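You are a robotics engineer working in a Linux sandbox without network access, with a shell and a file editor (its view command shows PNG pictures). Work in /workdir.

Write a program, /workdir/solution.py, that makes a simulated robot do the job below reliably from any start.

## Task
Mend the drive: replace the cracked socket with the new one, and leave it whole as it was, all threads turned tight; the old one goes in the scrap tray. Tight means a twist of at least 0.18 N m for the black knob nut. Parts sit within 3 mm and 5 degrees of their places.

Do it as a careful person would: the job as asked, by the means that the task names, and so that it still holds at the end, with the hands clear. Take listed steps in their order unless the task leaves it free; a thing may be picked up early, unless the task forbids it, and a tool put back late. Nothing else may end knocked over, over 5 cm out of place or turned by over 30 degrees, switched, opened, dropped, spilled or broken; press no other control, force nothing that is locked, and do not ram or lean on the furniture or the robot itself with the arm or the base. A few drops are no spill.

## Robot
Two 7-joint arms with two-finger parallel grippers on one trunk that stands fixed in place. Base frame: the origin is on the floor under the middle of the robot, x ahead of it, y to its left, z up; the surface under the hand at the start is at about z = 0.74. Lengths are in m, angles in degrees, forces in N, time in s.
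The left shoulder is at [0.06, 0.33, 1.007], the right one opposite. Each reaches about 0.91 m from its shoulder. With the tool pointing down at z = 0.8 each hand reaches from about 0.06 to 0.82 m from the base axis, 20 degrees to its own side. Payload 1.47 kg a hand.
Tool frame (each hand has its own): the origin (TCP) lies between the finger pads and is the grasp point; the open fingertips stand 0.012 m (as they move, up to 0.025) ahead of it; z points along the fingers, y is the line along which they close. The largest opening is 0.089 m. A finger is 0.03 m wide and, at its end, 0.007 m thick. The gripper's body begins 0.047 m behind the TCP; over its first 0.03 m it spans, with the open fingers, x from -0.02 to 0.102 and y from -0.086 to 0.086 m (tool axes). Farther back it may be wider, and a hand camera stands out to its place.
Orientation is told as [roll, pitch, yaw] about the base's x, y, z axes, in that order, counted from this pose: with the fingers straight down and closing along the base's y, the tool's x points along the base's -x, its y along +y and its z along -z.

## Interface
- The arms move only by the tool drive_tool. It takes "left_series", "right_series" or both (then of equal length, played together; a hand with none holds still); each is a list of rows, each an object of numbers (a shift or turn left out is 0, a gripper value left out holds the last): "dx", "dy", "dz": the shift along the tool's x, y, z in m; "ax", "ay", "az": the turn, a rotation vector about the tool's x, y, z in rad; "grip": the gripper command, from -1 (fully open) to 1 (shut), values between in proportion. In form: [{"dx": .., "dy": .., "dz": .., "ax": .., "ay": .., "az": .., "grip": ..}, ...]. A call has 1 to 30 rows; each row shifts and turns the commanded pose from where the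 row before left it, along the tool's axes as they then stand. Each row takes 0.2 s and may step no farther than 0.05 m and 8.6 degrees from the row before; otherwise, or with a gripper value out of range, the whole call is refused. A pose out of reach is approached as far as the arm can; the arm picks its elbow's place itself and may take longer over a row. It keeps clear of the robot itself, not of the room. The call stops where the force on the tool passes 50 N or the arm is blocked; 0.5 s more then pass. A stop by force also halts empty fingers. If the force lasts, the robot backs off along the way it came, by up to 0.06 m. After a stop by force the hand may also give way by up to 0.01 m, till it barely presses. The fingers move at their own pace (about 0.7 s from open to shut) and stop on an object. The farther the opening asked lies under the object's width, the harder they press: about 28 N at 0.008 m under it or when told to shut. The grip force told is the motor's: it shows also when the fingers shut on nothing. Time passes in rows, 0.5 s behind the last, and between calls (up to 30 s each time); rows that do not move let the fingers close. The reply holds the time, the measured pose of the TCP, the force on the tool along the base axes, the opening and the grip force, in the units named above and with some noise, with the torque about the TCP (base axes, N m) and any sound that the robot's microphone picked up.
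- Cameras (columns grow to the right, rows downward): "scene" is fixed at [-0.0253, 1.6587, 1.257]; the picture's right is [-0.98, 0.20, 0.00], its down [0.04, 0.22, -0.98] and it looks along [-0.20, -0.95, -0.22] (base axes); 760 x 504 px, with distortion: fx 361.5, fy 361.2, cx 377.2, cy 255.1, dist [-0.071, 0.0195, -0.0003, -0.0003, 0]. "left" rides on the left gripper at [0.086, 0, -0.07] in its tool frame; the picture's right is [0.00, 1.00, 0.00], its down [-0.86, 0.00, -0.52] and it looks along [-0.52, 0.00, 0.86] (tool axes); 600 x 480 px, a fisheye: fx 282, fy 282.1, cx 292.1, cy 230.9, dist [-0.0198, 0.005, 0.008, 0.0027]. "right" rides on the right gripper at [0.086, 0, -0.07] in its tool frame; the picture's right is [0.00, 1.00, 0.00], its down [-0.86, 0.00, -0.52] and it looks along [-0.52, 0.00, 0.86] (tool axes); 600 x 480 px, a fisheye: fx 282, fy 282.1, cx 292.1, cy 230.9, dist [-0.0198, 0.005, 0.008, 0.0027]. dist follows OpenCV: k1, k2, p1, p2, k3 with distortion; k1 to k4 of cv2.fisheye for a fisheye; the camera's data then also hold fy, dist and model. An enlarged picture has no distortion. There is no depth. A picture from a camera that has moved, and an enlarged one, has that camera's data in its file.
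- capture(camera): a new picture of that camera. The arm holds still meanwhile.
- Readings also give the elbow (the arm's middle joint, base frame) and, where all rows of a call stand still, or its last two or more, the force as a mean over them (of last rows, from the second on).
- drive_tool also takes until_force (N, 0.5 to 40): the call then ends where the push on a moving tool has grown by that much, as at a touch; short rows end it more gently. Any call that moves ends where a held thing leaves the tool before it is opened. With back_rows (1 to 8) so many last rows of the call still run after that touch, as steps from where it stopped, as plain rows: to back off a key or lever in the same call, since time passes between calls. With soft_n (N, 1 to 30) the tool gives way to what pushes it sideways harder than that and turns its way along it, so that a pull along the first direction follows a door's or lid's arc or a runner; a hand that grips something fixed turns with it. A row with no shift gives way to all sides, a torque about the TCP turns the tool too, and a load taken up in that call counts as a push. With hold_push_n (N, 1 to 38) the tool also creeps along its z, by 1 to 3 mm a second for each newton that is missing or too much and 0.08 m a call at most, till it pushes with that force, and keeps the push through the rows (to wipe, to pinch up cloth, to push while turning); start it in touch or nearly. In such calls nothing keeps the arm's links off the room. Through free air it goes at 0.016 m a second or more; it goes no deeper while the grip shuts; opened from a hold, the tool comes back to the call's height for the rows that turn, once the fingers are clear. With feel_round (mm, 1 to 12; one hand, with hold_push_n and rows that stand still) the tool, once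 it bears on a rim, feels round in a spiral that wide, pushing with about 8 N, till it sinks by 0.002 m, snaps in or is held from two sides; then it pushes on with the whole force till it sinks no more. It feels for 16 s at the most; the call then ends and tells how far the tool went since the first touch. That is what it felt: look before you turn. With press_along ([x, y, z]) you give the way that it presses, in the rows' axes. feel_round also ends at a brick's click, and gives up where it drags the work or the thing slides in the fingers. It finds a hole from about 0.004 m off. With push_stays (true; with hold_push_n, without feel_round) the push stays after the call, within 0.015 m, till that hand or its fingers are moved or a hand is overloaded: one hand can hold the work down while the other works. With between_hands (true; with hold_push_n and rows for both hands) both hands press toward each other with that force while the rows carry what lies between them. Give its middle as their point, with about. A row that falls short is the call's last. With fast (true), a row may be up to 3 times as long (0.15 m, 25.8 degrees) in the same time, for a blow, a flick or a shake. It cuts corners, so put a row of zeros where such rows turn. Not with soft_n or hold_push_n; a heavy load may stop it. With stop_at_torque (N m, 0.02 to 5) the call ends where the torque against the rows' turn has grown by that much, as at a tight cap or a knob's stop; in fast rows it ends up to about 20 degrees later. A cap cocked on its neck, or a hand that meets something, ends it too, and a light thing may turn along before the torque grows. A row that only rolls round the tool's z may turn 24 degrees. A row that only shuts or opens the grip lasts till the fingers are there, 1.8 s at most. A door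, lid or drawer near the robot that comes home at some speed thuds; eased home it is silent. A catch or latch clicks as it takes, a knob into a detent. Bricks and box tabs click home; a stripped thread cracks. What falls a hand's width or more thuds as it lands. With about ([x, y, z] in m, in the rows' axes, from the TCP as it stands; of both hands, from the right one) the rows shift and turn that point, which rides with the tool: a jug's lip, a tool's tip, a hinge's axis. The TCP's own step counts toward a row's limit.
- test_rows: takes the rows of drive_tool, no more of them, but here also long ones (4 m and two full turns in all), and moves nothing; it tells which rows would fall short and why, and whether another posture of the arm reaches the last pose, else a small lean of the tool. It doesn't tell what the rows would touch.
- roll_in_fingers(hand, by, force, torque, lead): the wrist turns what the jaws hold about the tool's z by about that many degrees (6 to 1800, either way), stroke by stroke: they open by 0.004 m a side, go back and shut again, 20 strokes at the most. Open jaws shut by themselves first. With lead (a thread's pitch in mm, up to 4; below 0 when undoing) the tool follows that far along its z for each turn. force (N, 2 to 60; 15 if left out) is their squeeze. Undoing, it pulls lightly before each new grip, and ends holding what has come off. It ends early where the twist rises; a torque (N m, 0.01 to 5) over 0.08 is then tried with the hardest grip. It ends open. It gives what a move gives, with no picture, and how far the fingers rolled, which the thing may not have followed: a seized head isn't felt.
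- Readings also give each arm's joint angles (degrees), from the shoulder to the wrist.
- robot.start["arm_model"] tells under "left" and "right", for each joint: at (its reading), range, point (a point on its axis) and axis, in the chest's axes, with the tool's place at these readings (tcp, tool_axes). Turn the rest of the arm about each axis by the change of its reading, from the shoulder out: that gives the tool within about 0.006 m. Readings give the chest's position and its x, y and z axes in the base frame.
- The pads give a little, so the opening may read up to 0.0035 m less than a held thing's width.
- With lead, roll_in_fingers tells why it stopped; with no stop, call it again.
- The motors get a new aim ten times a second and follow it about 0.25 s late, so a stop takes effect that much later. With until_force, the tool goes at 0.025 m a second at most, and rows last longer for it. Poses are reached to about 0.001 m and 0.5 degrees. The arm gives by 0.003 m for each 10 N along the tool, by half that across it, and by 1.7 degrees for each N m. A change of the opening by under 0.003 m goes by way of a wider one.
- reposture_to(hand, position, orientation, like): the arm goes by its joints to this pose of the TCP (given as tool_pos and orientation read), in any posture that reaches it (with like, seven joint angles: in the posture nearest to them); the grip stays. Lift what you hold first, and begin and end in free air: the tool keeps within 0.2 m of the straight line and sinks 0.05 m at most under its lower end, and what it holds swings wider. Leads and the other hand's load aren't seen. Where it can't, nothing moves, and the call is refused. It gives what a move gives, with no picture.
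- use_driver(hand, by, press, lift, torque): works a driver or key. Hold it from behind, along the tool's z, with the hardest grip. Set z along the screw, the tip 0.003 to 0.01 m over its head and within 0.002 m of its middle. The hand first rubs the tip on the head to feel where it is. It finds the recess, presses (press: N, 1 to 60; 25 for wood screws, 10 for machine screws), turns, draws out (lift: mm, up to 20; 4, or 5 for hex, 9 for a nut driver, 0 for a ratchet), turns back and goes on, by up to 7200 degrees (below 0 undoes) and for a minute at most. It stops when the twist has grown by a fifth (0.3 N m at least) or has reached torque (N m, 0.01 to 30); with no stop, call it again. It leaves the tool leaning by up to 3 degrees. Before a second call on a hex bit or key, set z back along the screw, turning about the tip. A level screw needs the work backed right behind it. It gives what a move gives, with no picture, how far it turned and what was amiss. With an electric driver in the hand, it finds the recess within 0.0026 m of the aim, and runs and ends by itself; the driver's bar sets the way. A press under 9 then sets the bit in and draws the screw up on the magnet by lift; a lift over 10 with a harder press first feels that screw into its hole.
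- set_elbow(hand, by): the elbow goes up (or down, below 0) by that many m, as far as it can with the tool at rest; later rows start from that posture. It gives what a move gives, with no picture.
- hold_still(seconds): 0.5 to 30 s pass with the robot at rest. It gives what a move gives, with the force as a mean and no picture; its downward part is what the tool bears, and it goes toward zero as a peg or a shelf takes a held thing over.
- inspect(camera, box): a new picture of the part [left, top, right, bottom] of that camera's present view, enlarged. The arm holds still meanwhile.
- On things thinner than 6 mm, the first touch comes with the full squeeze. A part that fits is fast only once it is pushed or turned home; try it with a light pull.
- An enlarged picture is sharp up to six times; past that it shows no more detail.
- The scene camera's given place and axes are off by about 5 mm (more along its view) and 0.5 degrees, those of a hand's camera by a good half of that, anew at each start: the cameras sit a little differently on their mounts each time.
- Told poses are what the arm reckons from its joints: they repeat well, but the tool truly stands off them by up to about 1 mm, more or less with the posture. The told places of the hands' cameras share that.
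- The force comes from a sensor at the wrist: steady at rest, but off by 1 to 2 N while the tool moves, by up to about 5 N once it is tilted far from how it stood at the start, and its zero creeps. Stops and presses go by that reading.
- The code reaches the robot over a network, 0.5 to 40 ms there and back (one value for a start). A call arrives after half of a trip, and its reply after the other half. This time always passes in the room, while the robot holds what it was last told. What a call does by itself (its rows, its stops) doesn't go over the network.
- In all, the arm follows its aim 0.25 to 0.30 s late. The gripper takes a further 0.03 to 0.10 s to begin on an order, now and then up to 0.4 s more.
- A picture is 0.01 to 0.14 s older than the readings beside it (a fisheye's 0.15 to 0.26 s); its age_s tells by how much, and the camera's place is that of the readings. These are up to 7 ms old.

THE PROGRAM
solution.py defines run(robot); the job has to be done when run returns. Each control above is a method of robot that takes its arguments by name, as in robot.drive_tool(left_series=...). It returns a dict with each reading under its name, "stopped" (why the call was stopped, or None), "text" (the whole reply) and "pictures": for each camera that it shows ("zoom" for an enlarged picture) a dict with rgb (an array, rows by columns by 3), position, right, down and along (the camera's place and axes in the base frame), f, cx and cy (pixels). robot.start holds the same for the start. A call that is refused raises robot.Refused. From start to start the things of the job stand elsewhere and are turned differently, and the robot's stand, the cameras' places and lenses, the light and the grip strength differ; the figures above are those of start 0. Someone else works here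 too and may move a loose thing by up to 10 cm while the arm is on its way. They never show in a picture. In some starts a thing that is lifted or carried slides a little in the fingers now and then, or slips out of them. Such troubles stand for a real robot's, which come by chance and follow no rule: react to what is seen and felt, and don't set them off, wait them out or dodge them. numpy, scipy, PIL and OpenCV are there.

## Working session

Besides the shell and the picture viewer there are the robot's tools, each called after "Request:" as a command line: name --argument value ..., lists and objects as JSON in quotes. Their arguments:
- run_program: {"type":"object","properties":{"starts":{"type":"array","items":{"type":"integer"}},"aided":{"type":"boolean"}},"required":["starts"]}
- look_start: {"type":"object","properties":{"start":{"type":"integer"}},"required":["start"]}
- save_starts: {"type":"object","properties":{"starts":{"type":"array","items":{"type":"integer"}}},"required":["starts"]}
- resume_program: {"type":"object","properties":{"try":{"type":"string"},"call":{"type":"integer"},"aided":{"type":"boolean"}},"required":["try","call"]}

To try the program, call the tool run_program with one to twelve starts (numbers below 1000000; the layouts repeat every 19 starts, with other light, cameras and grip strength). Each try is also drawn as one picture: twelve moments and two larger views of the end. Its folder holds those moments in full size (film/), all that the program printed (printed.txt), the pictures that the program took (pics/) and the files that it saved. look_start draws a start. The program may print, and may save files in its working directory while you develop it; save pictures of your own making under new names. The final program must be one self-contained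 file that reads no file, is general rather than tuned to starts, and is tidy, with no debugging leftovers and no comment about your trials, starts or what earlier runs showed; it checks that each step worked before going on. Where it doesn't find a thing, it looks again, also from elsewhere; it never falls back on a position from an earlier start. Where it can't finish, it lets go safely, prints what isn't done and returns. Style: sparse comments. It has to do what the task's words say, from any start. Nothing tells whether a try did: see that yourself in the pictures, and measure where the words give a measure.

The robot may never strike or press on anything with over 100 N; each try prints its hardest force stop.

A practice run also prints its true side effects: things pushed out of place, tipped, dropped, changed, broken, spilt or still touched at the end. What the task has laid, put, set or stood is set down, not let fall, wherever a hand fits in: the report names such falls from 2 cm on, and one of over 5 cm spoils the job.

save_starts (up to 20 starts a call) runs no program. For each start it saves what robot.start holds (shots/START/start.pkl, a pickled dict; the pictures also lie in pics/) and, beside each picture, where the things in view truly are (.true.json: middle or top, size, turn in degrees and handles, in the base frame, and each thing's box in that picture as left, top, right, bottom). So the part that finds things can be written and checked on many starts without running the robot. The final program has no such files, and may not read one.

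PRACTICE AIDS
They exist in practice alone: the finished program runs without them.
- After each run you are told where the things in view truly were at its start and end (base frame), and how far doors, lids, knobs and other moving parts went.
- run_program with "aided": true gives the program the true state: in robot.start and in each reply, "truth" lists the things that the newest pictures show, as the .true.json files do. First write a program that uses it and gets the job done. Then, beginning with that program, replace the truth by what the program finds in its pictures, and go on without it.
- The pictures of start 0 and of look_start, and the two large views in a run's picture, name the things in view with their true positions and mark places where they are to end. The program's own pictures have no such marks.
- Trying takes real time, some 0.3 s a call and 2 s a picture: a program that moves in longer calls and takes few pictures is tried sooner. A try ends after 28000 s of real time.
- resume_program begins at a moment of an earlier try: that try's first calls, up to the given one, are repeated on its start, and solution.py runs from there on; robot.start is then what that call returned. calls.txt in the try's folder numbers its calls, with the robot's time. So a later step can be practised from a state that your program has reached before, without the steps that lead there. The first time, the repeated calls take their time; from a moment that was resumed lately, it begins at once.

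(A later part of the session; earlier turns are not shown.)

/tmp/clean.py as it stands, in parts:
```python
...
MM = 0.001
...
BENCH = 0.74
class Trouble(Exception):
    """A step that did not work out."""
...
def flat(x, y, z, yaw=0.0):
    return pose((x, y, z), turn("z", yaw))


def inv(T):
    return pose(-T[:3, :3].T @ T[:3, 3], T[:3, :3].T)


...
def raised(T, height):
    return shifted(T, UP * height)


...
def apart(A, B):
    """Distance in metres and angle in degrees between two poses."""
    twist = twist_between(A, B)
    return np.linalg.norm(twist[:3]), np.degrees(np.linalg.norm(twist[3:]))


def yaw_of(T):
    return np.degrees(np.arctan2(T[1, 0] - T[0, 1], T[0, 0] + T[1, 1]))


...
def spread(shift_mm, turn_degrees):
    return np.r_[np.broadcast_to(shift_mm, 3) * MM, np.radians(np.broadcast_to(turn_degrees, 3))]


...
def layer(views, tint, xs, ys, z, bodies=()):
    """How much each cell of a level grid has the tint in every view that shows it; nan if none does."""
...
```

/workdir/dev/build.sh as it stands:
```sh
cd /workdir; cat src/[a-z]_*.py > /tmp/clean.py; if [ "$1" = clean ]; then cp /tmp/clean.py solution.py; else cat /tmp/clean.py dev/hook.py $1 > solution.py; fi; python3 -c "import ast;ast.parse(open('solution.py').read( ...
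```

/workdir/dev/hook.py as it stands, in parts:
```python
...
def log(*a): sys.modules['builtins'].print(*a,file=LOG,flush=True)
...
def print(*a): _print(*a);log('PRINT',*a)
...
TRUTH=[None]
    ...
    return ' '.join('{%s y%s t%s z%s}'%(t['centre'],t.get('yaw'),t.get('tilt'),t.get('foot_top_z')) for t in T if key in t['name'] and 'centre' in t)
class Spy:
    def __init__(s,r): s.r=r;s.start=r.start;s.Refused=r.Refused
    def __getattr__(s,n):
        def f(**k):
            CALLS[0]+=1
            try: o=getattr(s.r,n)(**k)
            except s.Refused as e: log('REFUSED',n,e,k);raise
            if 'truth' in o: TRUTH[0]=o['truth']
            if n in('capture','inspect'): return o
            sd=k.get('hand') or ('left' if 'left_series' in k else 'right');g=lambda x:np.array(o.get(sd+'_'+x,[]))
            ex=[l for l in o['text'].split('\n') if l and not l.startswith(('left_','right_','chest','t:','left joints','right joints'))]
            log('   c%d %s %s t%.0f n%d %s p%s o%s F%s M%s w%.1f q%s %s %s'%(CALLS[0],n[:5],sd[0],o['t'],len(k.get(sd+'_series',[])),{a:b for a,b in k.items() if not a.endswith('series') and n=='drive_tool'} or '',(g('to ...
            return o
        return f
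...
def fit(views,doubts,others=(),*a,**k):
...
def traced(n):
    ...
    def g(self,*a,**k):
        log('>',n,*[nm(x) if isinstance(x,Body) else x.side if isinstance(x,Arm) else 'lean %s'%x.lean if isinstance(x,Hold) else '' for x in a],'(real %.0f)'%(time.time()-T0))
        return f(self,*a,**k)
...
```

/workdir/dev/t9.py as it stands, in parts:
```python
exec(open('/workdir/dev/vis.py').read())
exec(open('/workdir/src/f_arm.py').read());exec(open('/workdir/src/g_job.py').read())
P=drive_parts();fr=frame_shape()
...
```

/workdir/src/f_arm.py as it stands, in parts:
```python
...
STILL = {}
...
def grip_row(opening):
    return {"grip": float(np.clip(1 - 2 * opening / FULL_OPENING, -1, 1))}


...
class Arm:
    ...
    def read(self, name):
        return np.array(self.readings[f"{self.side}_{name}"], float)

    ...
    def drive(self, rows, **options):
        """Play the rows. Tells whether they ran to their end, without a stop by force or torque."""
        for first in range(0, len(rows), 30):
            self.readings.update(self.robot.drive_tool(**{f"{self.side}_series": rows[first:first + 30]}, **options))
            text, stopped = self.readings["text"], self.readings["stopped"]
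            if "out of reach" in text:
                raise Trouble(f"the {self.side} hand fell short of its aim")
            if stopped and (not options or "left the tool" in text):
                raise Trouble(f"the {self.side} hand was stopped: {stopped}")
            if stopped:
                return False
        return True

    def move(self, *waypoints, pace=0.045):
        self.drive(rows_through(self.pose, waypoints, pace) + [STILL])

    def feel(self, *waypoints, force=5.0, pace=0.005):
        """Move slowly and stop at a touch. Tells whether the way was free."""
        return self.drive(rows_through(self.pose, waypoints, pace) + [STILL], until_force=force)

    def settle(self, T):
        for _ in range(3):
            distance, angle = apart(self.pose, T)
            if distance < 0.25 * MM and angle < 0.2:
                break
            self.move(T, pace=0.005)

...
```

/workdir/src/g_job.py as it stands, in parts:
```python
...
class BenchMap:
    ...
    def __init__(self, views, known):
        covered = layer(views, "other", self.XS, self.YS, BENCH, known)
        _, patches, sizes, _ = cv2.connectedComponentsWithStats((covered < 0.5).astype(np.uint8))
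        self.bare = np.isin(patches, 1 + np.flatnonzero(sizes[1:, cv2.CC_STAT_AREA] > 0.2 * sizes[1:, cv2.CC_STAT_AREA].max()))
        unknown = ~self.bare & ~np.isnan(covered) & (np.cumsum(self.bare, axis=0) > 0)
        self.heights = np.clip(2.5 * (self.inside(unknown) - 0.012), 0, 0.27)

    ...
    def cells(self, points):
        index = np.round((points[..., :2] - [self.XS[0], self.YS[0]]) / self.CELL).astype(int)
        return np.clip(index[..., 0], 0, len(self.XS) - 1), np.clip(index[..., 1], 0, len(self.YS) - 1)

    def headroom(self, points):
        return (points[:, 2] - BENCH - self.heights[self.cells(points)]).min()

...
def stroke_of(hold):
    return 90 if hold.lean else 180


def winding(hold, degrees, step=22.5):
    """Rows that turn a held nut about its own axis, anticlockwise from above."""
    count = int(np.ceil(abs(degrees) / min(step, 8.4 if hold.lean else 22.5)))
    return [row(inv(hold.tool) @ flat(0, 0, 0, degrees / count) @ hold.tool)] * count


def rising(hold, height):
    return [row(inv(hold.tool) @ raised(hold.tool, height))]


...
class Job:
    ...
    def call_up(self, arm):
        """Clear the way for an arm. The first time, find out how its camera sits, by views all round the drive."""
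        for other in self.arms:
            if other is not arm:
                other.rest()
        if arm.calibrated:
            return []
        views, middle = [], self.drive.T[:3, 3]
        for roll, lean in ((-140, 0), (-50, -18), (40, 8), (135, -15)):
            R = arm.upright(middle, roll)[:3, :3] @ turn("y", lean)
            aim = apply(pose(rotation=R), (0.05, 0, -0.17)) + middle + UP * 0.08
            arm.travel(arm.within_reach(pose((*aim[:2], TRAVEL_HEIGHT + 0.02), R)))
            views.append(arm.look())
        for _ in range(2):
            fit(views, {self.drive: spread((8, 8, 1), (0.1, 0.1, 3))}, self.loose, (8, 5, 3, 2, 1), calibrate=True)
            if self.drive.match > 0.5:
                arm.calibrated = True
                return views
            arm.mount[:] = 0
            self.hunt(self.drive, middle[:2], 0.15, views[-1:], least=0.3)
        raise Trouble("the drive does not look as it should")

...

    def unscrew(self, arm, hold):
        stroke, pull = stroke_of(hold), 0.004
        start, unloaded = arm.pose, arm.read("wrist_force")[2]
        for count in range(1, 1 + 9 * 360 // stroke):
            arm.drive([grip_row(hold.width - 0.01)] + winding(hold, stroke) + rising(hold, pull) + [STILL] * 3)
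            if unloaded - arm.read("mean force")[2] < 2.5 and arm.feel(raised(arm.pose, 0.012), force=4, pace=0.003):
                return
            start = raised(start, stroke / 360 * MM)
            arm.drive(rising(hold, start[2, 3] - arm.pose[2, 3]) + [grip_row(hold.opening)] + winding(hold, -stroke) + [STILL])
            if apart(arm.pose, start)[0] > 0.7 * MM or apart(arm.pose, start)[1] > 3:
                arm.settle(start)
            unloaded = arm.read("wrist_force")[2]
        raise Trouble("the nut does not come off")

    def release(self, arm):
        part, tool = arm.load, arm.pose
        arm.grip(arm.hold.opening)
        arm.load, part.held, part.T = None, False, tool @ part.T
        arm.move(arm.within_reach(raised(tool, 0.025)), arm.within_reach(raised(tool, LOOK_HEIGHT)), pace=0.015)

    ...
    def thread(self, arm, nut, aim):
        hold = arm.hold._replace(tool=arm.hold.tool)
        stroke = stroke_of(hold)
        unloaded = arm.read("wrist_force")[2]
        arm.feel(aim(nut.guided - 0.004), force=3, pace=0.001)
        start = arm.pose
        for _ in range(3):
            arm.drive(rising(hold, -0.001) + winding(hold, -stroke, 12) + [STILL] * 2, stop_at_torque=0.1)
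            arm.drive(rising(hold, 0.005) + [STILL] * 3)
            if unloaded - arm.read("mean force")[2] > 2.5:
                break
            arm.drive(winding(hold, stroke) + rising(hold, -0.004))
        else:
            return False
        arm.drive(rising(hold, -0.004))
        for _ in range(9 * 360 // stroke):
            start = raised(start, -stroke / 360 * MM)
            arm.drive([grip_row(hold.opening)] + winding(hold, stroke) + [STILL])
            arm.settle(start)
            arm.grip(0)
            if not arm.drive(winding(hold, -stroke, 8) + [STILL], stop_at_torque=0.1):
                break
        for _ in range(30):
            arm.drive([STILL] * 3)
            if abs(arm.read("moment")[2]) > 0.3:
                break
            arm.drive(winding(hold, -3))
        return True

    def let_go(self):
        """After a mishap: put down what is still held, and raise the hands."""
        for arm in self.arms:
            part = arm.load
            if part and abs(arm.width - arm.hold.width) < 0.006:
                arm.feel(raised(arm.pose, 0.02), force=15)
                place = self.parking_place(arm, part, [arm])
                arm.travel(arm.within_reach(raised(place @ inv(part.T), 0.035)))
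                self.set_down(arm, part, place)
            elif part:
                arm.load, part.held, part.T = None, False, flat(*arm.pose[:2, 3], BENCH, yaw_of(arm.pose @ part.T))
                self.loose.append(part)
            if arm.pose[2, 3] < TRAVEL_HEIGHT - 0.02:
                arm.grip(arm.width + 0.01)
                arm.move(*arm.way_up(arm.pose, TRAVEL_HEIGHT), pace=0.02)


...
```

Request:
run_program --starts '[0]' --aided true

```text
start 0: the program ran to its end; ended at 277 s after 377 calls; force stops 0; side effects: none; picture: runs/013_start0/film.png
truly, at the start (base frame, m): drive frame middle [0.564, 0.118, 0.805], turned -100.0 degrees; new socket middle [0.359, 0.041, 0.752], turned -84.0 degrees; keeper block middle [0.562, 0.069, 0.846], turned -100.0 degrees; drive motor middle [0.56, 0.147, 0.816], turned -100.0 degrees; pulley guard middle [0.57, 0.117, 0.872], turned -100.0 degrees; tension spring pack middle [0.518, 0.098, 0.864], turned -100.0 degrees; black knob nut middle [0.587, 0.22, 0.873], turned -100.0 degrees; black knob nut middle [0.553, 0.013, 0.873], turned -100.0 degrees; cracked socket middle [0.565, 0.088, 0.828], turned -100.0 degrees; scrap tray top [0.458, -0.145, 0.744], turned -58.0 degrees; scrap tray middle [0.458, -0.145, 0.752], turned -60.0 degrees
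truly, at the end (base frame, m): drive frame middle [0.564, 0.118, 0.805], turned -100.0 degrees; new socket middle [0.359, 0.041, 0.752], turned -84.0 degrees; keeper block middle [0.562, 0.07, 0.846], turned -100.0 degrees; drive motor middle [0.56, 0.148, 0.816], turned -100.0 degrees; pulley guard middle [0.57, 0.117, 0.872], turned -100.0 degrees; tension spring pack middle [0.518, 0.098, 0.864], turned -100.0 degrees; black knob nut middle [0.587, 0.221, 0.873], turned -148.0 degrees; black knob nut middle [0.553, 0.014, 0.873], turned -99.0 degrees; cracked socket middle [0.565, 0.088, 0.828], turned -100.0 degrees; scrap tray top [0.458, -0.145, 0.744], turned -58.0 degrees; drive leaflet middle [0.8, 0.12, 0.873], turned -91.0 degrees
knob nut 1: the left hand fell short of its aim
Traceback (most recent call last):
  File "solution.py", line 1355, in run
    try: _run(Spy(robot))
         ~~~~^^^^^^^^^^^^
  File "solution.py", line 1283, in run
    step()
    ~~~~^^
  File "solution.py", line 875, in <lambda>
    yield f"take off the {part.name}", lambda part=part: self.carry(part, None, self.park)
                                                         ~~~~~~~~~~^^^^^^^^^^^^^^^^^^^^^^^
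  File "solution.py", line 1349, in g
    return f(self,*a,**k)
  File "solution.py", line 1086, in carry
    if self.pick(arm, part, hold):
       ~~~~~~~~~^^^^^^^^^^^^^^^^^
  File "solution.py", line 1349, in g
    return f(self,*a,**k)
  File "solution.py", line 1120, in pick
    self.unscrew(arm, hold)
    ~~~~~~~~~~~~^^^^^^^^^^^
  File "solution.py", line 1368, in _unscrew
    raise SystemError
SystemError
```

```bash
cd /workdir && grep EXP runs/013_start0/log.txt | sed -E 's/\{\[0.55[0-9]*, 0.01[^}]*\}//; s/\{\[[^]]*\] (y[^ ]*) [^}]*\}/nut \1/g; s/\[\]//; s/EXP //; s/ +/ /g' | paste - - - - 
```

```text
nut y-100.0 	1 0 yaw 65.7 M -0.03 w 29.2 	1 1 yaw 67.3 M -0.05 w 29.2 	1 2 yaw 69.6 M -0.05 w 29.2 
1 3 yaw 71.6 M -0.02 w 29.2 nut y-92.0 	1 4 yaw 73.3 M -0.03 w 29.2 	1 5 yaw 75.5 M -0.04 w 29.2 	1 6 yaw 77.7 M -0.02 w 29.2 
1 7 yaw 79.6 M -0.02 w 29.2 nut y-84.0 	1 8 yaw 81.6 M -0.03 w 29.2 	1 9 yaw 83.5 M -0.03 w 29.2 	1 10 yaw 85.4 M -0.04 w 29.2 
1 11 yaw 87.4 M 0.00 w 29.2 nut y-76.0 	1 12 yaw 89.7 M -0.03 w 29.2 	1 13 yaw 91.7 M -0.04 w 29.2 	1 14 yaw 93.5 M -0.03 w 29.2 
1 15 yaw 95.3 M -0.03 w 29.2 nut y-68.0 	1 16 yaw 97.6 M -0.02 w 29.2 	1 17 yaw 99.7 M -0.01 w 29.2 	1 18 yaw 101.4 M -0.03 w 29.2 
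1 19 yaw 103.4 M -0.03 w 29.2 nut y-60.0 	1 20 yaw 105.4 M -0.03 w 29.2 	1 21 yaw 107.7 M 0.00 w 29.2 	1 22 yaw 109.4 M -0.03 w 29.2 
1 23 yaw 111.4 M -0.01 w 29.2 nut y-52.0 	-1 0 yaw 109.6 M 0.02 w 29.2 	-1 1 yaw 107.6 M -0.01 w 29.2 	-1 2 yaw 105.7 M 0.03 w 29.2 
-1 3 yaw 103.5 M 0.02 w 29.2 nut y-60.0 	-1 4 yaw 101.6 M 0.03 w 29.2 	-1 5 yaw 99.5 M 0.03 w 29.2 	-1 6 yaw 97.6 M 0.03 w 29.2 
-1 7 yaw 95.7 M 0.03 w 29.2 nut y-68.0 	-1 8 yaw 93.6 M 0.03 w 29.2 	-1 9 yaw 91.6 M 0.03 w 29.2 	-1 10 yaw 89.7 M 0.02 w 29.2 
-1 11 yaw 87.8 M 0.03 w 29.2 nut y-76.0 	-1 12 yaw 85.5 M 0.03 w 29.2 	-1 13 yaw 83.5 M 0.04 w 29.2 	-1 14 yaw 81.8 M 0.03 w 29.2 
-1 15 yaw 79.6 M 0.02 w 29.2 nut y-84.0 	-1 16 yaw 77.7 M 0.04 w 29.2 	-1 17 yaw 75.5 M 0.05 w 29.2 	-1 18 yaw 73.5 M 0.05 w 29.2 
-1 19 yaw 71.6 M 0.05 w 29.2 nut y-92.0 	-1 20 yaw 69.7 M 0.04 w 29.2 	-1 21 yaw 67.7 M 0.07 w 29.2 	-1 22 yaw 65.8 M 0.05 w 29.2 
-1 23 yaw 63.9 M 0.07 w 29.2 nut y-100.0 	-1 24 yaw 61.7 M 0.06 w 29.2 	-1 25 yaw 59.8 M 0.07 w 29.2 	-1 26 yaw 57.8 M 0.13 w 29.2 
-1 27 yaw 55.8 M 0.10 w 29.2 nut y-108.0 	-1 28 yaw 54.0 M 0.10 w 29.2 	-1 29 yaw 51.8 M 0.12 w 29.2 	-1 30 yaw 50.0 M 0.17 w 29.2 
-1 31 yaw 47.8 M 0.15 w 29.2 nut y-116.0 	-1 32 yaw 46.0 M 0.24 w 29.2 	-1 33 yaw 44.1 M 0.28 w 29.2 	-1 34 yaw 42.1 M 0.30 w 29.2 
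-1 35 yaw 40.2 M 0.18 w 29.2 nut y-123.0 	-1 36 yaw 38.1 M 0.19 w 29.2 	-1 37 yaw 36.3 M 0.32 w 29.2 	-1 38 yaw 34.2 M 0.25 w 29.2 
-1 39 yaw 32.3 M 0.29 w 29.2 nut y-131.0 	-1 40 yaw 30.2 M 0.31 w 29.2 	-1 41 yaw 28.2 M 0.33 w 29.2 	-1 42 yaw 26.3 M 0.36 w 29.2 
-1 43 yaw 24.6 M 0.52 w 29.2 nut y-137.0 	-1 44 yaw 22.2 M 0.46 w 29.6 	-1 45 yaw 20.2 M 0.32 w 29.6 	-1 46 yaw 18.1 M 0.35 w 29.6 
-1 47 yaw 16.2 M 0.40 w 30.0 nut y-138.0 	-1 48 yaw 14.2 M 0.32 w 30.0 	-1 49 yaw 11.9 M 0.33 w 30.0 	-1 50 yaw 10.2 M 0.27 w 30.0 
-1 51 yaw 8.0 M 0.25 w 30.0 nut y-139.0 	-1 52 yaw 6.1 M 0.27 w 29.6 	-1 53 yaw 4.0 M 0.24 w 29.6 	-1 54 yaw 1.8 M 0.19 w 29.6 
-1 55 yaw -0.2 M 0.10 w 29.2 nut y-139.0 	-1 56 yaw -2.0 M 0.14 w 29.2 	-1 57 yaw -3.8 M 0.33 w 28.9 	-1 58 yaw -5.6 M 0.38 w 29.2 
-1 59 yaw -7.6 M 0.50 w 29.2 nut y-140.0 	-1 60 yaw -9.6 M 0.37 w 29.6 	-1 61 yaw -11.6 M 0.35 w 29.6 	-1 62 yaw -13.8 M 0.31 w 29.6 
-1 63 yaw -15.8 M 0.34 w 29.6 nut y-141.0 	-1 64 yaw -17.9 M 0.38 w 30.0 	-1 65 yaw -20.1 M 0.25 w 30.0 	-1 66 yaw -21.8 M 0.28 w 30.0 
-1 67 yaw -23.8 M 0.27 w 30.0 nut y-141.0 	-1 68 yaw -25.8 M 0.20 w 30.0 	-1 69 yaw -28.2 M 0.24 w 29.6 	-1 70 yaw -30.1 M 0.18 w 29.6 
-1 71 yaw -32.1 M 0.13 w 29.6 nut y-142.0 	-1 72 yaw -34.0 M 0.12 w 29.2 	-1 73 yaw -36.2 M 0.14 w 28.9 	-1 74 yaw -37.8 M 0.27 w 29.2 
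-1 75 yaw -39.7 M 0.40 w 29.2 nut y-142.0 	-1 76 yaw -41.4 M 0.40 w 29.2 	-1 77 yaw -43.6 M 0.37 w 29.6 	-1 78 yaw -45.9 M 0.41 w 29.6 
-1 79 yaw -47.8 M 0.30 w 29.6 nut y-143.0 	-1 80 yaw -50.1 M 0.27 w 30.0 	-1 81 yaw -50.8 M 0.18 w 30.0 	-1 82 yaw -50.8 M 0.19 w 30.0 
-1 83 yaw -50.9 M 0.13 w 30.0 nut y-144.0 	-1 84 yaw -50.9 M 0.10 w 30.0 	-1 85 yaw -50.9 M 0.06 w 30.0 	-1 86 yaw -51.0 M 0.06 w 30.0 
-1 87 yaw -51.0 M 0.11 w 30.0 nut y-144.0 	-1 88 yaw -51.0 M 0.11 w 30.0 	-1 89 yaw -51.0 M 0.09 w 30.0 	-1 90 yaw -51.0 M 0.09 w 30.0 
-1 91 yaw -51.0 M 0.05 w 30.0 nut y-144.0 	-1 92 yaw -51.0 M 0.06 w 30.0 	-1 93 yaw -51.0 M 0.02 w 30.0 	-1 94 yaw -51.0 M 0.05 w 30.0 
-1 95 yaw -51.0 M 0.11 w 30.0 nut y-144.0 	-1 96 yaw -51.0 M 0.10 w 30.0 	-1 97 yaw -51.0 M 0.08 w 30.0 	-1 98 yaw -51.0 M 0.04 w 30.0 
-1 99 yaw -51.0 M 0.00 w 30.0 nut y-144.0 	-1 100 yaw -51.0 M 0.01 w 30.0 	-1 101 yaw -51.0 M 0.01 w 30.0 	-1 102 yaw -51.0 M 0.01 w 30.0 
-1 103 yaw -51.0 M 0.07 w 30.0 nut y-144.0 	-1 104 yaw -51.0 M 0.00 w 30.0 	-1 105 yaw -51.0 M 0.07 w 30.0 	-1 106 yaw -51.0 M 0.10 w 30.0 
-1 107 yaw -51.0 M 0.10 w 30.0 nut y-144.0 	-1 108 yaw -51.0 M 0.09 w 30.0 	-1 109 yaw -51.0 M 0.11 w 30.0 	nut y-143.0 
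1 0 yaw 66.2 M -0.31 w 30.0 	1 1 yaw 68.1 M -0.30 w 30.0 	1 2 yaw 70.2 M -0.25 w 30.0 	1 3 yaw 72.3 M -0.22 w 30.0 nut y-143.0 
1 4 yaw 74.1 M -0.17 w 29.6 	1 5 yaw 76.3 M -0.18 w 29.6 	1 6 yaw 78.4 M -0.11 w 29.2 	1 7 yaw 80.3 M -0.17 w 29.2 nut y-142.0 
1 8 yaw 81.9 M -0.24 w 29.2 	1 9 yaw 84.2 M -0.33 w 29.2 	1 10 yaw 86.0 M -0.44 w 29.2 	1 11 yaw 88.0 M -0.31 w 29.2 nut y-140.0 
1 12 yaw 90.1 M -0.29 w 29.2 	1 13 yaw 92.0 M -0.42 w 29.2 	1 14 yaw 94.0 M -0.35 w 29.2 	1 15 yaw 96.2 M -0.29 w 29.2 nut y-132.0 
1 16 yaw 98.2 M -0.35 w 29.2 	1 17 yaw 100.1 M -0.25 w 29.2 	1 18 yaw 102.0 M -0.16 w 29.2 	1 19 yaw 104.1 M -0.27 w 29.2 nut y-124.0 
1 20 yaw 106.2 M -0.25 w 29.2 	1 21 yaw 108.3 M -0.24 w 29.2 	1 22 yaw 110.2 M -0.22 w 29.2 	1 23 yaw 112.5 M -0.14 w 29.2 nut y-116.0 
-1 0 yaw 111.1 M 0.16 w 29.2 	-1 1 yaw 109.0 M 0.17 w 29.2 	-1 2 yaw 107.0 M 0.17 w 29.2 	-1 3 yaw 105.2 M 0.27 w 29.2 nut y-121.0 
-1 4 yaw 103.3 M 0.22 w 28.9 	-1 5 yaw 101.3 M 0.27 w 28.9 	-1 6 yaw 99.1 M 0.28 w 28.9 	-1 7 yaw 97.4 M 0.31 w 28.9 nut y-127.0 
-1 8 yaw 95.2 M 0.32 w 29.2 	-1 9 yaw 93.4 M 0.42 w 29.2 	-1 10 yaw 91.5 M 0.39 w 29.2 	-1 11 yaw 89.5 M 0.38 w 29.2 nut y-133.0 
-1 12 yaw 87.5 M 0.38 w 29.2 	-1 13 yaw 85.0 M 0.26 w 29.2 	-1 14 yaw 83.7 M 0.42 w 29.2 	-1 15 yaw 81.5 M 0.43 w 29.6 nut y-138.0 
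-1 16 yaw 79.5 M 0.35 w 29.6 	-1 17 yaw 77.4 M 0.32 w 29.6 	-1 18 yaw 75.2 M 0.34 w 30.0 	-1 19 yaw 73.4 M 0.35 w 30.0 nut y-139.0 
-1 20 yaw 71.4 M 0.29 w 30.0 	-1 21 yaw 69.1 M 0.26 w 30.0 	-1 22 yaw 67.2 M 0.29 w 30.0 	-1 23 yaw 64.9 M 0.23 w 30.0 nut y-140.0 
-1 24 yaw 63.2 M 0.22 w 29.6 	-1 25 yaw 60.9 M 0.17 w 29.6 	-1 26 yaw 58.9 M 0.13 w 29.2 	-1 27 yaw 57.0 M 0.17 w 29.2 nut y-140.0 
-1 28 yaw 55.1 M 0.29 w 28.9 	-1 29 yaw 53.4 M 0.33 w 29.2 	-1 30 yaw 51.4 M 0.39 w 29.2 	-1 31 yaw 49.6 M 0.46 w 29.2 nut y-141.0 
-1 32 yaw 47.4 M 0.36 w 29.6 	-1 33 yaw 45.3 M 0.41 w 29.6 	-1 34 yaw 43.3 M 0.27 w 29.6 	-1 35 yaw 41.3 M 0.30 w 30.0 nut y-142.0 
-1 36 yaw 39.1 M 0.21 w 30.0 	-1 37 yaw 37.4 M 0.29 w 30.0 	-1 38 yaw 35.2 M 0.30 w 30.0 	-1 39 yaw 33.0 M 0.22 w 30.0 nut y-143.0 
-1 40 yaw 30.9 M 0.19 w 29.6 	-1 41 yaw 29.1 M 0.18 w 29.6 	-1 42 yaw 26.8 M 0.13 w 29.6 	-1 43 yaw 24.8 M 0.14 w 29.2 nut y-143.0 
-1 44 yaw 23.1 M 0.24 w 29.2 	-1 45 yaw 21.4 M 0.28 w 28.9 	-1 46 yaw 19.3 M 0.46 w 29.2 	-1 47 yaw 17.4 M 0.43 w 29.2 nut y-143.0 
-1 48 yaw 15.2 M 0.36 w 29.6 	-1 49 yaw 13.3 M 0.35 w 29.6 	-1 50 yaw 11.3 M 0.39 w 29.6 	-1 51 yaw 9.1 M 0.33 w 30.0 nut y-144.0 
-1 52 yaw 7.4 M 0.30 w 30.0 	-1 53 yaw 5.1 M 0.31 w 30.0 	-1 54 yaw 3.2 M 0.26 w 30.0 	-1 55 yaw 1.2 M 0.27 w 30.0 nut y-145.0 
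-1 56 yaw -1.1 M 0.21 w 29.6 	-1 57 yaw -2.9 M 0.18 w 29.6 	-1 58 yaw -5.2 M 0.12 w 29.6 	-1 59 yaw -7.2 M 0.03 w 29.2 nut y-145.0 
-1 60 yaw -9.0 M 0.21 w 29.2 	-1 61 yaw -10.6 M 0.32 w 28.9 	-1 62 yaw -12.8 M 0.42 w 29.2 	-1 63 yaw -14.7 M 0.46 w 29.2 nut y-146.0 
-1 64 yaw -16.7 M 0.36 w 29.6 	-1 65 yaw -18.8 M 0.34 w 29.6 	-1 66 yaw -20.6 M 0.38 w 29.6 	-1 67 yaw -22.9 M 0.33 w 30.0 nut y-146.0 
-1 68 yaw -24.7 M 0.34 w 30.0 	-1 69 yaw -26.7 M 0.30 w 30.0 	-1 70 yaw -28.9 M 0.30 w 30.0 	-1 71 yaw -30.9 M 0.22 w 30.0 nut y-147.0 
-1 72 yaw -33.0 M 0.21 w 29.6 	-1 73 yaw -35.0 M 0.17 w 29.6 	-1 74 yaw -37.0 M 0.05 w 29.6 	-1 75 yaw -39.1 M 0.08 w 29.2 nut y-147.0 
-1 76 yaw -40.9 M 0.18 w 29.2 	-1 77 yaw -42.7 M 0.27 w 28.9 	-1 78 yaw -44.8 M 0.30 w 29.2 	-1 79 yaw -46.7 M 0.42 w 29.2 nut y-148.0 
-1 80 yaw -48.7 M 0.37 w 29.6 	-1 81 yaw -50.9 M 0.21 w 29.6 	-1 82 yaw -50.9 M 0.16 w 29.6 	-1 83 yaw -51.0 M 0.18 w 29.6 nut y-148.0 
-1 84 yaw -51.0 M 0.19 w 29.6 	-1 85 yaw -51.0 M 0.17 w 29.6 	-1 86 yaw -51.0 M 0.08 w 29.6 	-1 87 yaw -51.0 M 0.16 w 29.6 nut y-148.0 
-1 88 yaw -51.0 M 0.16 w 29.6 	-1 89 yaw -51.0 M 0.11 w 29.6 	-1 90 yaw -51.1 M 0.09 w 29.6 	-1 91 yaw -51.1 M 0.03 w 29.6 nut y-148.0 
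-1 92 yaw -51.1 M 0.14 w 29.6 	-1 93 yaw -51.1 M 0.14 w 29.6 	-1 94 yaw -51.1 M 0.07 w 29.6 	-1 95 yaw -51.1 M 0.04 w 29.6 nut y-148.0 
-1 96 yaw -51.1 M 0.14 w 29.6 	-1 97 yaw -51.1 M 0.07 w 29.6 	-1 98 yaw -51.1 M 0.03 w 29.6 	-1 99 yaw -51.1 M 0.03 w 29.6 nut y-148.0 
-1 100 yaw -51.1 M 0.14 w 29.6 	-1 101 yaw -51.1 M 0.08 w 29.6 	-1 102 yaw -51.1 M 0.06 w 29.6 	-1 103 yaw -51.1 M 0.03 w 29.6 nut y-148.0 
-1 104 yaw -51.1 M 0.08 w 29.6 	-1 105 yaw -51.1 M 0.02 w 29.6 	-1 106 yaw -51.1 M 0.09 w 29.6 	-1 107 yaw -51.1 M 0.14 w 29.6 nut y-148.0 
-1 108 yaw -51.1 M 0.16 w 29.6 	-1 109 yaw -51.1 M 0.06 w 29.6 		
```

```bash
cd /workdir && python3 - <<'E'
import re
def sub(f,a,b):
    s=open(f).read();assert s.count(a)==1,(a,s.count(a));open(f,'w').write(s.replace(a,b))
g='src/g_job.py'
sub(g,"""            fit(views, {self.drive: spread((8, 8, 1), (0.1, 0.1, 3))}""","""            self.drive.T = flat(*self.drive.T[:2, 3], BENCH, yaw_of(self.drive.T))
            fit(views, {self.drive: spread((8, 8, 0.1), (0.05, 0.05, 3))}""")
sub(g,"return (points[:, 2] - BENCH - self.heights[self.cells(points)]).min()","heights = self.heights[self.cells(points)]\n        return (points[:, 2] - BENCH - heights).min(where=heights > 0, initial=1)")
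sub(g,"""covered = layer(views, "other", self.XS, self.YS, BENCH, known)""","""layers = np.array([layer([view], "other", self.XS, self.YS, BENCH, known) for view in views])
        covered = np.nansum(layers, axis=0) / np.where(np.isnan(layers).all(0), np.nan, np.isfinite(layers).sum(0))""")
sub(g,"(covered < 0.5).astype(np.uint8))","(covered < 0.4).astype(np.uint8))")
s=open(g).read()
a=s.index("    def unscrew");b=s.index("    def release")
s=s[:a]+'''    def unscrew(self, arm, hold):
        stroke, pull = stroke_of(hold), 0.004
        unloaded = arm.read("wrist_force")[2]
        for count in range(9 * 360 // stroke):
            arm.drive([grip_row(0)] + winding(hold, stroke) + rising(hold, pull) + [STILL] * 3)
            if unloaded - arm.read("mean force")[2] < 2.5:
                if not arm.feel(raised(arm.pose, 0.012), force=4, pace=0.003):
                    raise Trouble("the nut still hangs on its thread")
                return
            arm.drive(rising(hold, stroke / 360 * MM - pull) + [grip_row(hold.opening)] + winding(hold, -stroke) + [STILL])
            unloaded = arm.read("wrist_force")[2]
        raise Trouble("the nut does not come off")

'''+s[b:]
a=s.index("        arm.drive(rising(hold, -0.004))\n        for _ in range(9");b=s.index("    def let_go")
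s=s[:a]+'''        arm.drive(rising(hold, -0.004))
        for _ in range(9 * 360 // stroke):
            arm.drive([grip_row(hold.opening)] + winding(hold, stroke) + rising(hold, -stroke / 360 * MM) + [STILL])
            idle = arm.read("moment")[2]
            if not arm.drive([grip_row(0)] + winding(hold, -stroke, 12) + [STILL], stop_at_torque=0.1):
                break
        arm.drive([grip_row(hold.opening)] + winding(hold, 60) + [STILL, grip_row(0)])
        for _ in range(20):
            arm.drive(winding(hold, -3))
            if arm.read("moment")[2] - idle > 0.3:
                break
        return True

'''+s[b:]
s=s.replace("        hold = arm.hold._replace(tool=arm.hold.tool)\n","        hold = arm.hold._replace(tool=inv(nut.T))\n")
s=s.replace("        start = arm.pose\n        for _ in range(3):","        for _ in range(3):")
open(g,'w').write(s)
sub('src/f_arm.py','''        for _ in range(3):
            distance, angle = apart(self.pose, T)
            if distance < 0.25 * MM and angle < 0.2:
                break
            self.move(T, pace=0.005)''','''        distance, angle = apart(self.pose, T)
        if distance > 0.9 * MM or angle > 0.8:
            self.move(T, pace=0.005)''')
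h='dev/hook.py'
sub(h,"            if 'truth' in o: TRUTH[0]=o['truth']\n","            if 'truth' in o: TRUTH[0]=o['truth'];watch()\n")
sub(h,"class Spy:","""SEEN={};ACTIVE=['']
def watch():
    T=TRUTH[0] or [];T=T if isinstance(T,list) else T.get('things',[])
    for t in T:
        if 'centre' in t and 'nut' not in t['name']:
            n=t['name'];v=np.r_[np.array(t['centre'])*1e3,t.get('yaw',0),t.get('tilt',0)]
            if n in SEEN and np.abs(v-SEEN[n])[:3].max()>4 and ACTIVE[0].split()[0] not in n: log('TRUE MOVED',n,SEEN[n],v)
            SEEN[n]=v
class Spy:""")
sub(h,"        log('>',n,*","        if n=='pick': ACTIVE[0]=a[1].name\n        log('>',n,*")
sub(h,"ACTIVE=['']","ACTIVE=['none']")
sub(h,"'chest','t:',","'chest','t:','stopped',")
sub(h,"o['stopped'] or ''","(o['stopped'] or '').replace('the force on the tool changed by as much as was asked','TOUCH').replace('the torque grew by the amount asked','TWIST').split('; the commanded')[0]")
E
cat > dev/dg.py <<'E'
# digest of runs: dg.py 014
import sys,glob,re
for d in sorted(glob.glob('/workdir/runs/%s*'%sys.argv[1]),key=lambda s:int(s.split('start')[-1].split('_')[0])):
    try: L=open(d+'/log.txt').read().split('\n')
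    except OSError: continue
    print('==',d.split('/')[-1],L[-2]);ctx=''
    for i,l in enumerate(L):
        if l.startswith('> '): ctx=l[2:].split('(real')[0]
        if l.startswith(('PRINT','TRUE MOVED','REFUSED','NOTE','Traceback')) or 'left the tool' in l or 'thud' in l or 'crack' in l.split('heard')[-1] and 'heard' in l:
            l=re.sub(r' +',' ',re.sub(r' [oFMq]\[[^]]*\]','',l));print('  %d [%s] %s'%(i+1,re.sub(' +',' ',ctx).strip(),l[:int(sys.argv[2]) if sys.argv[2:] else 170]))
E
bash dev/build.sh
```

```text
1363 solution.py
```

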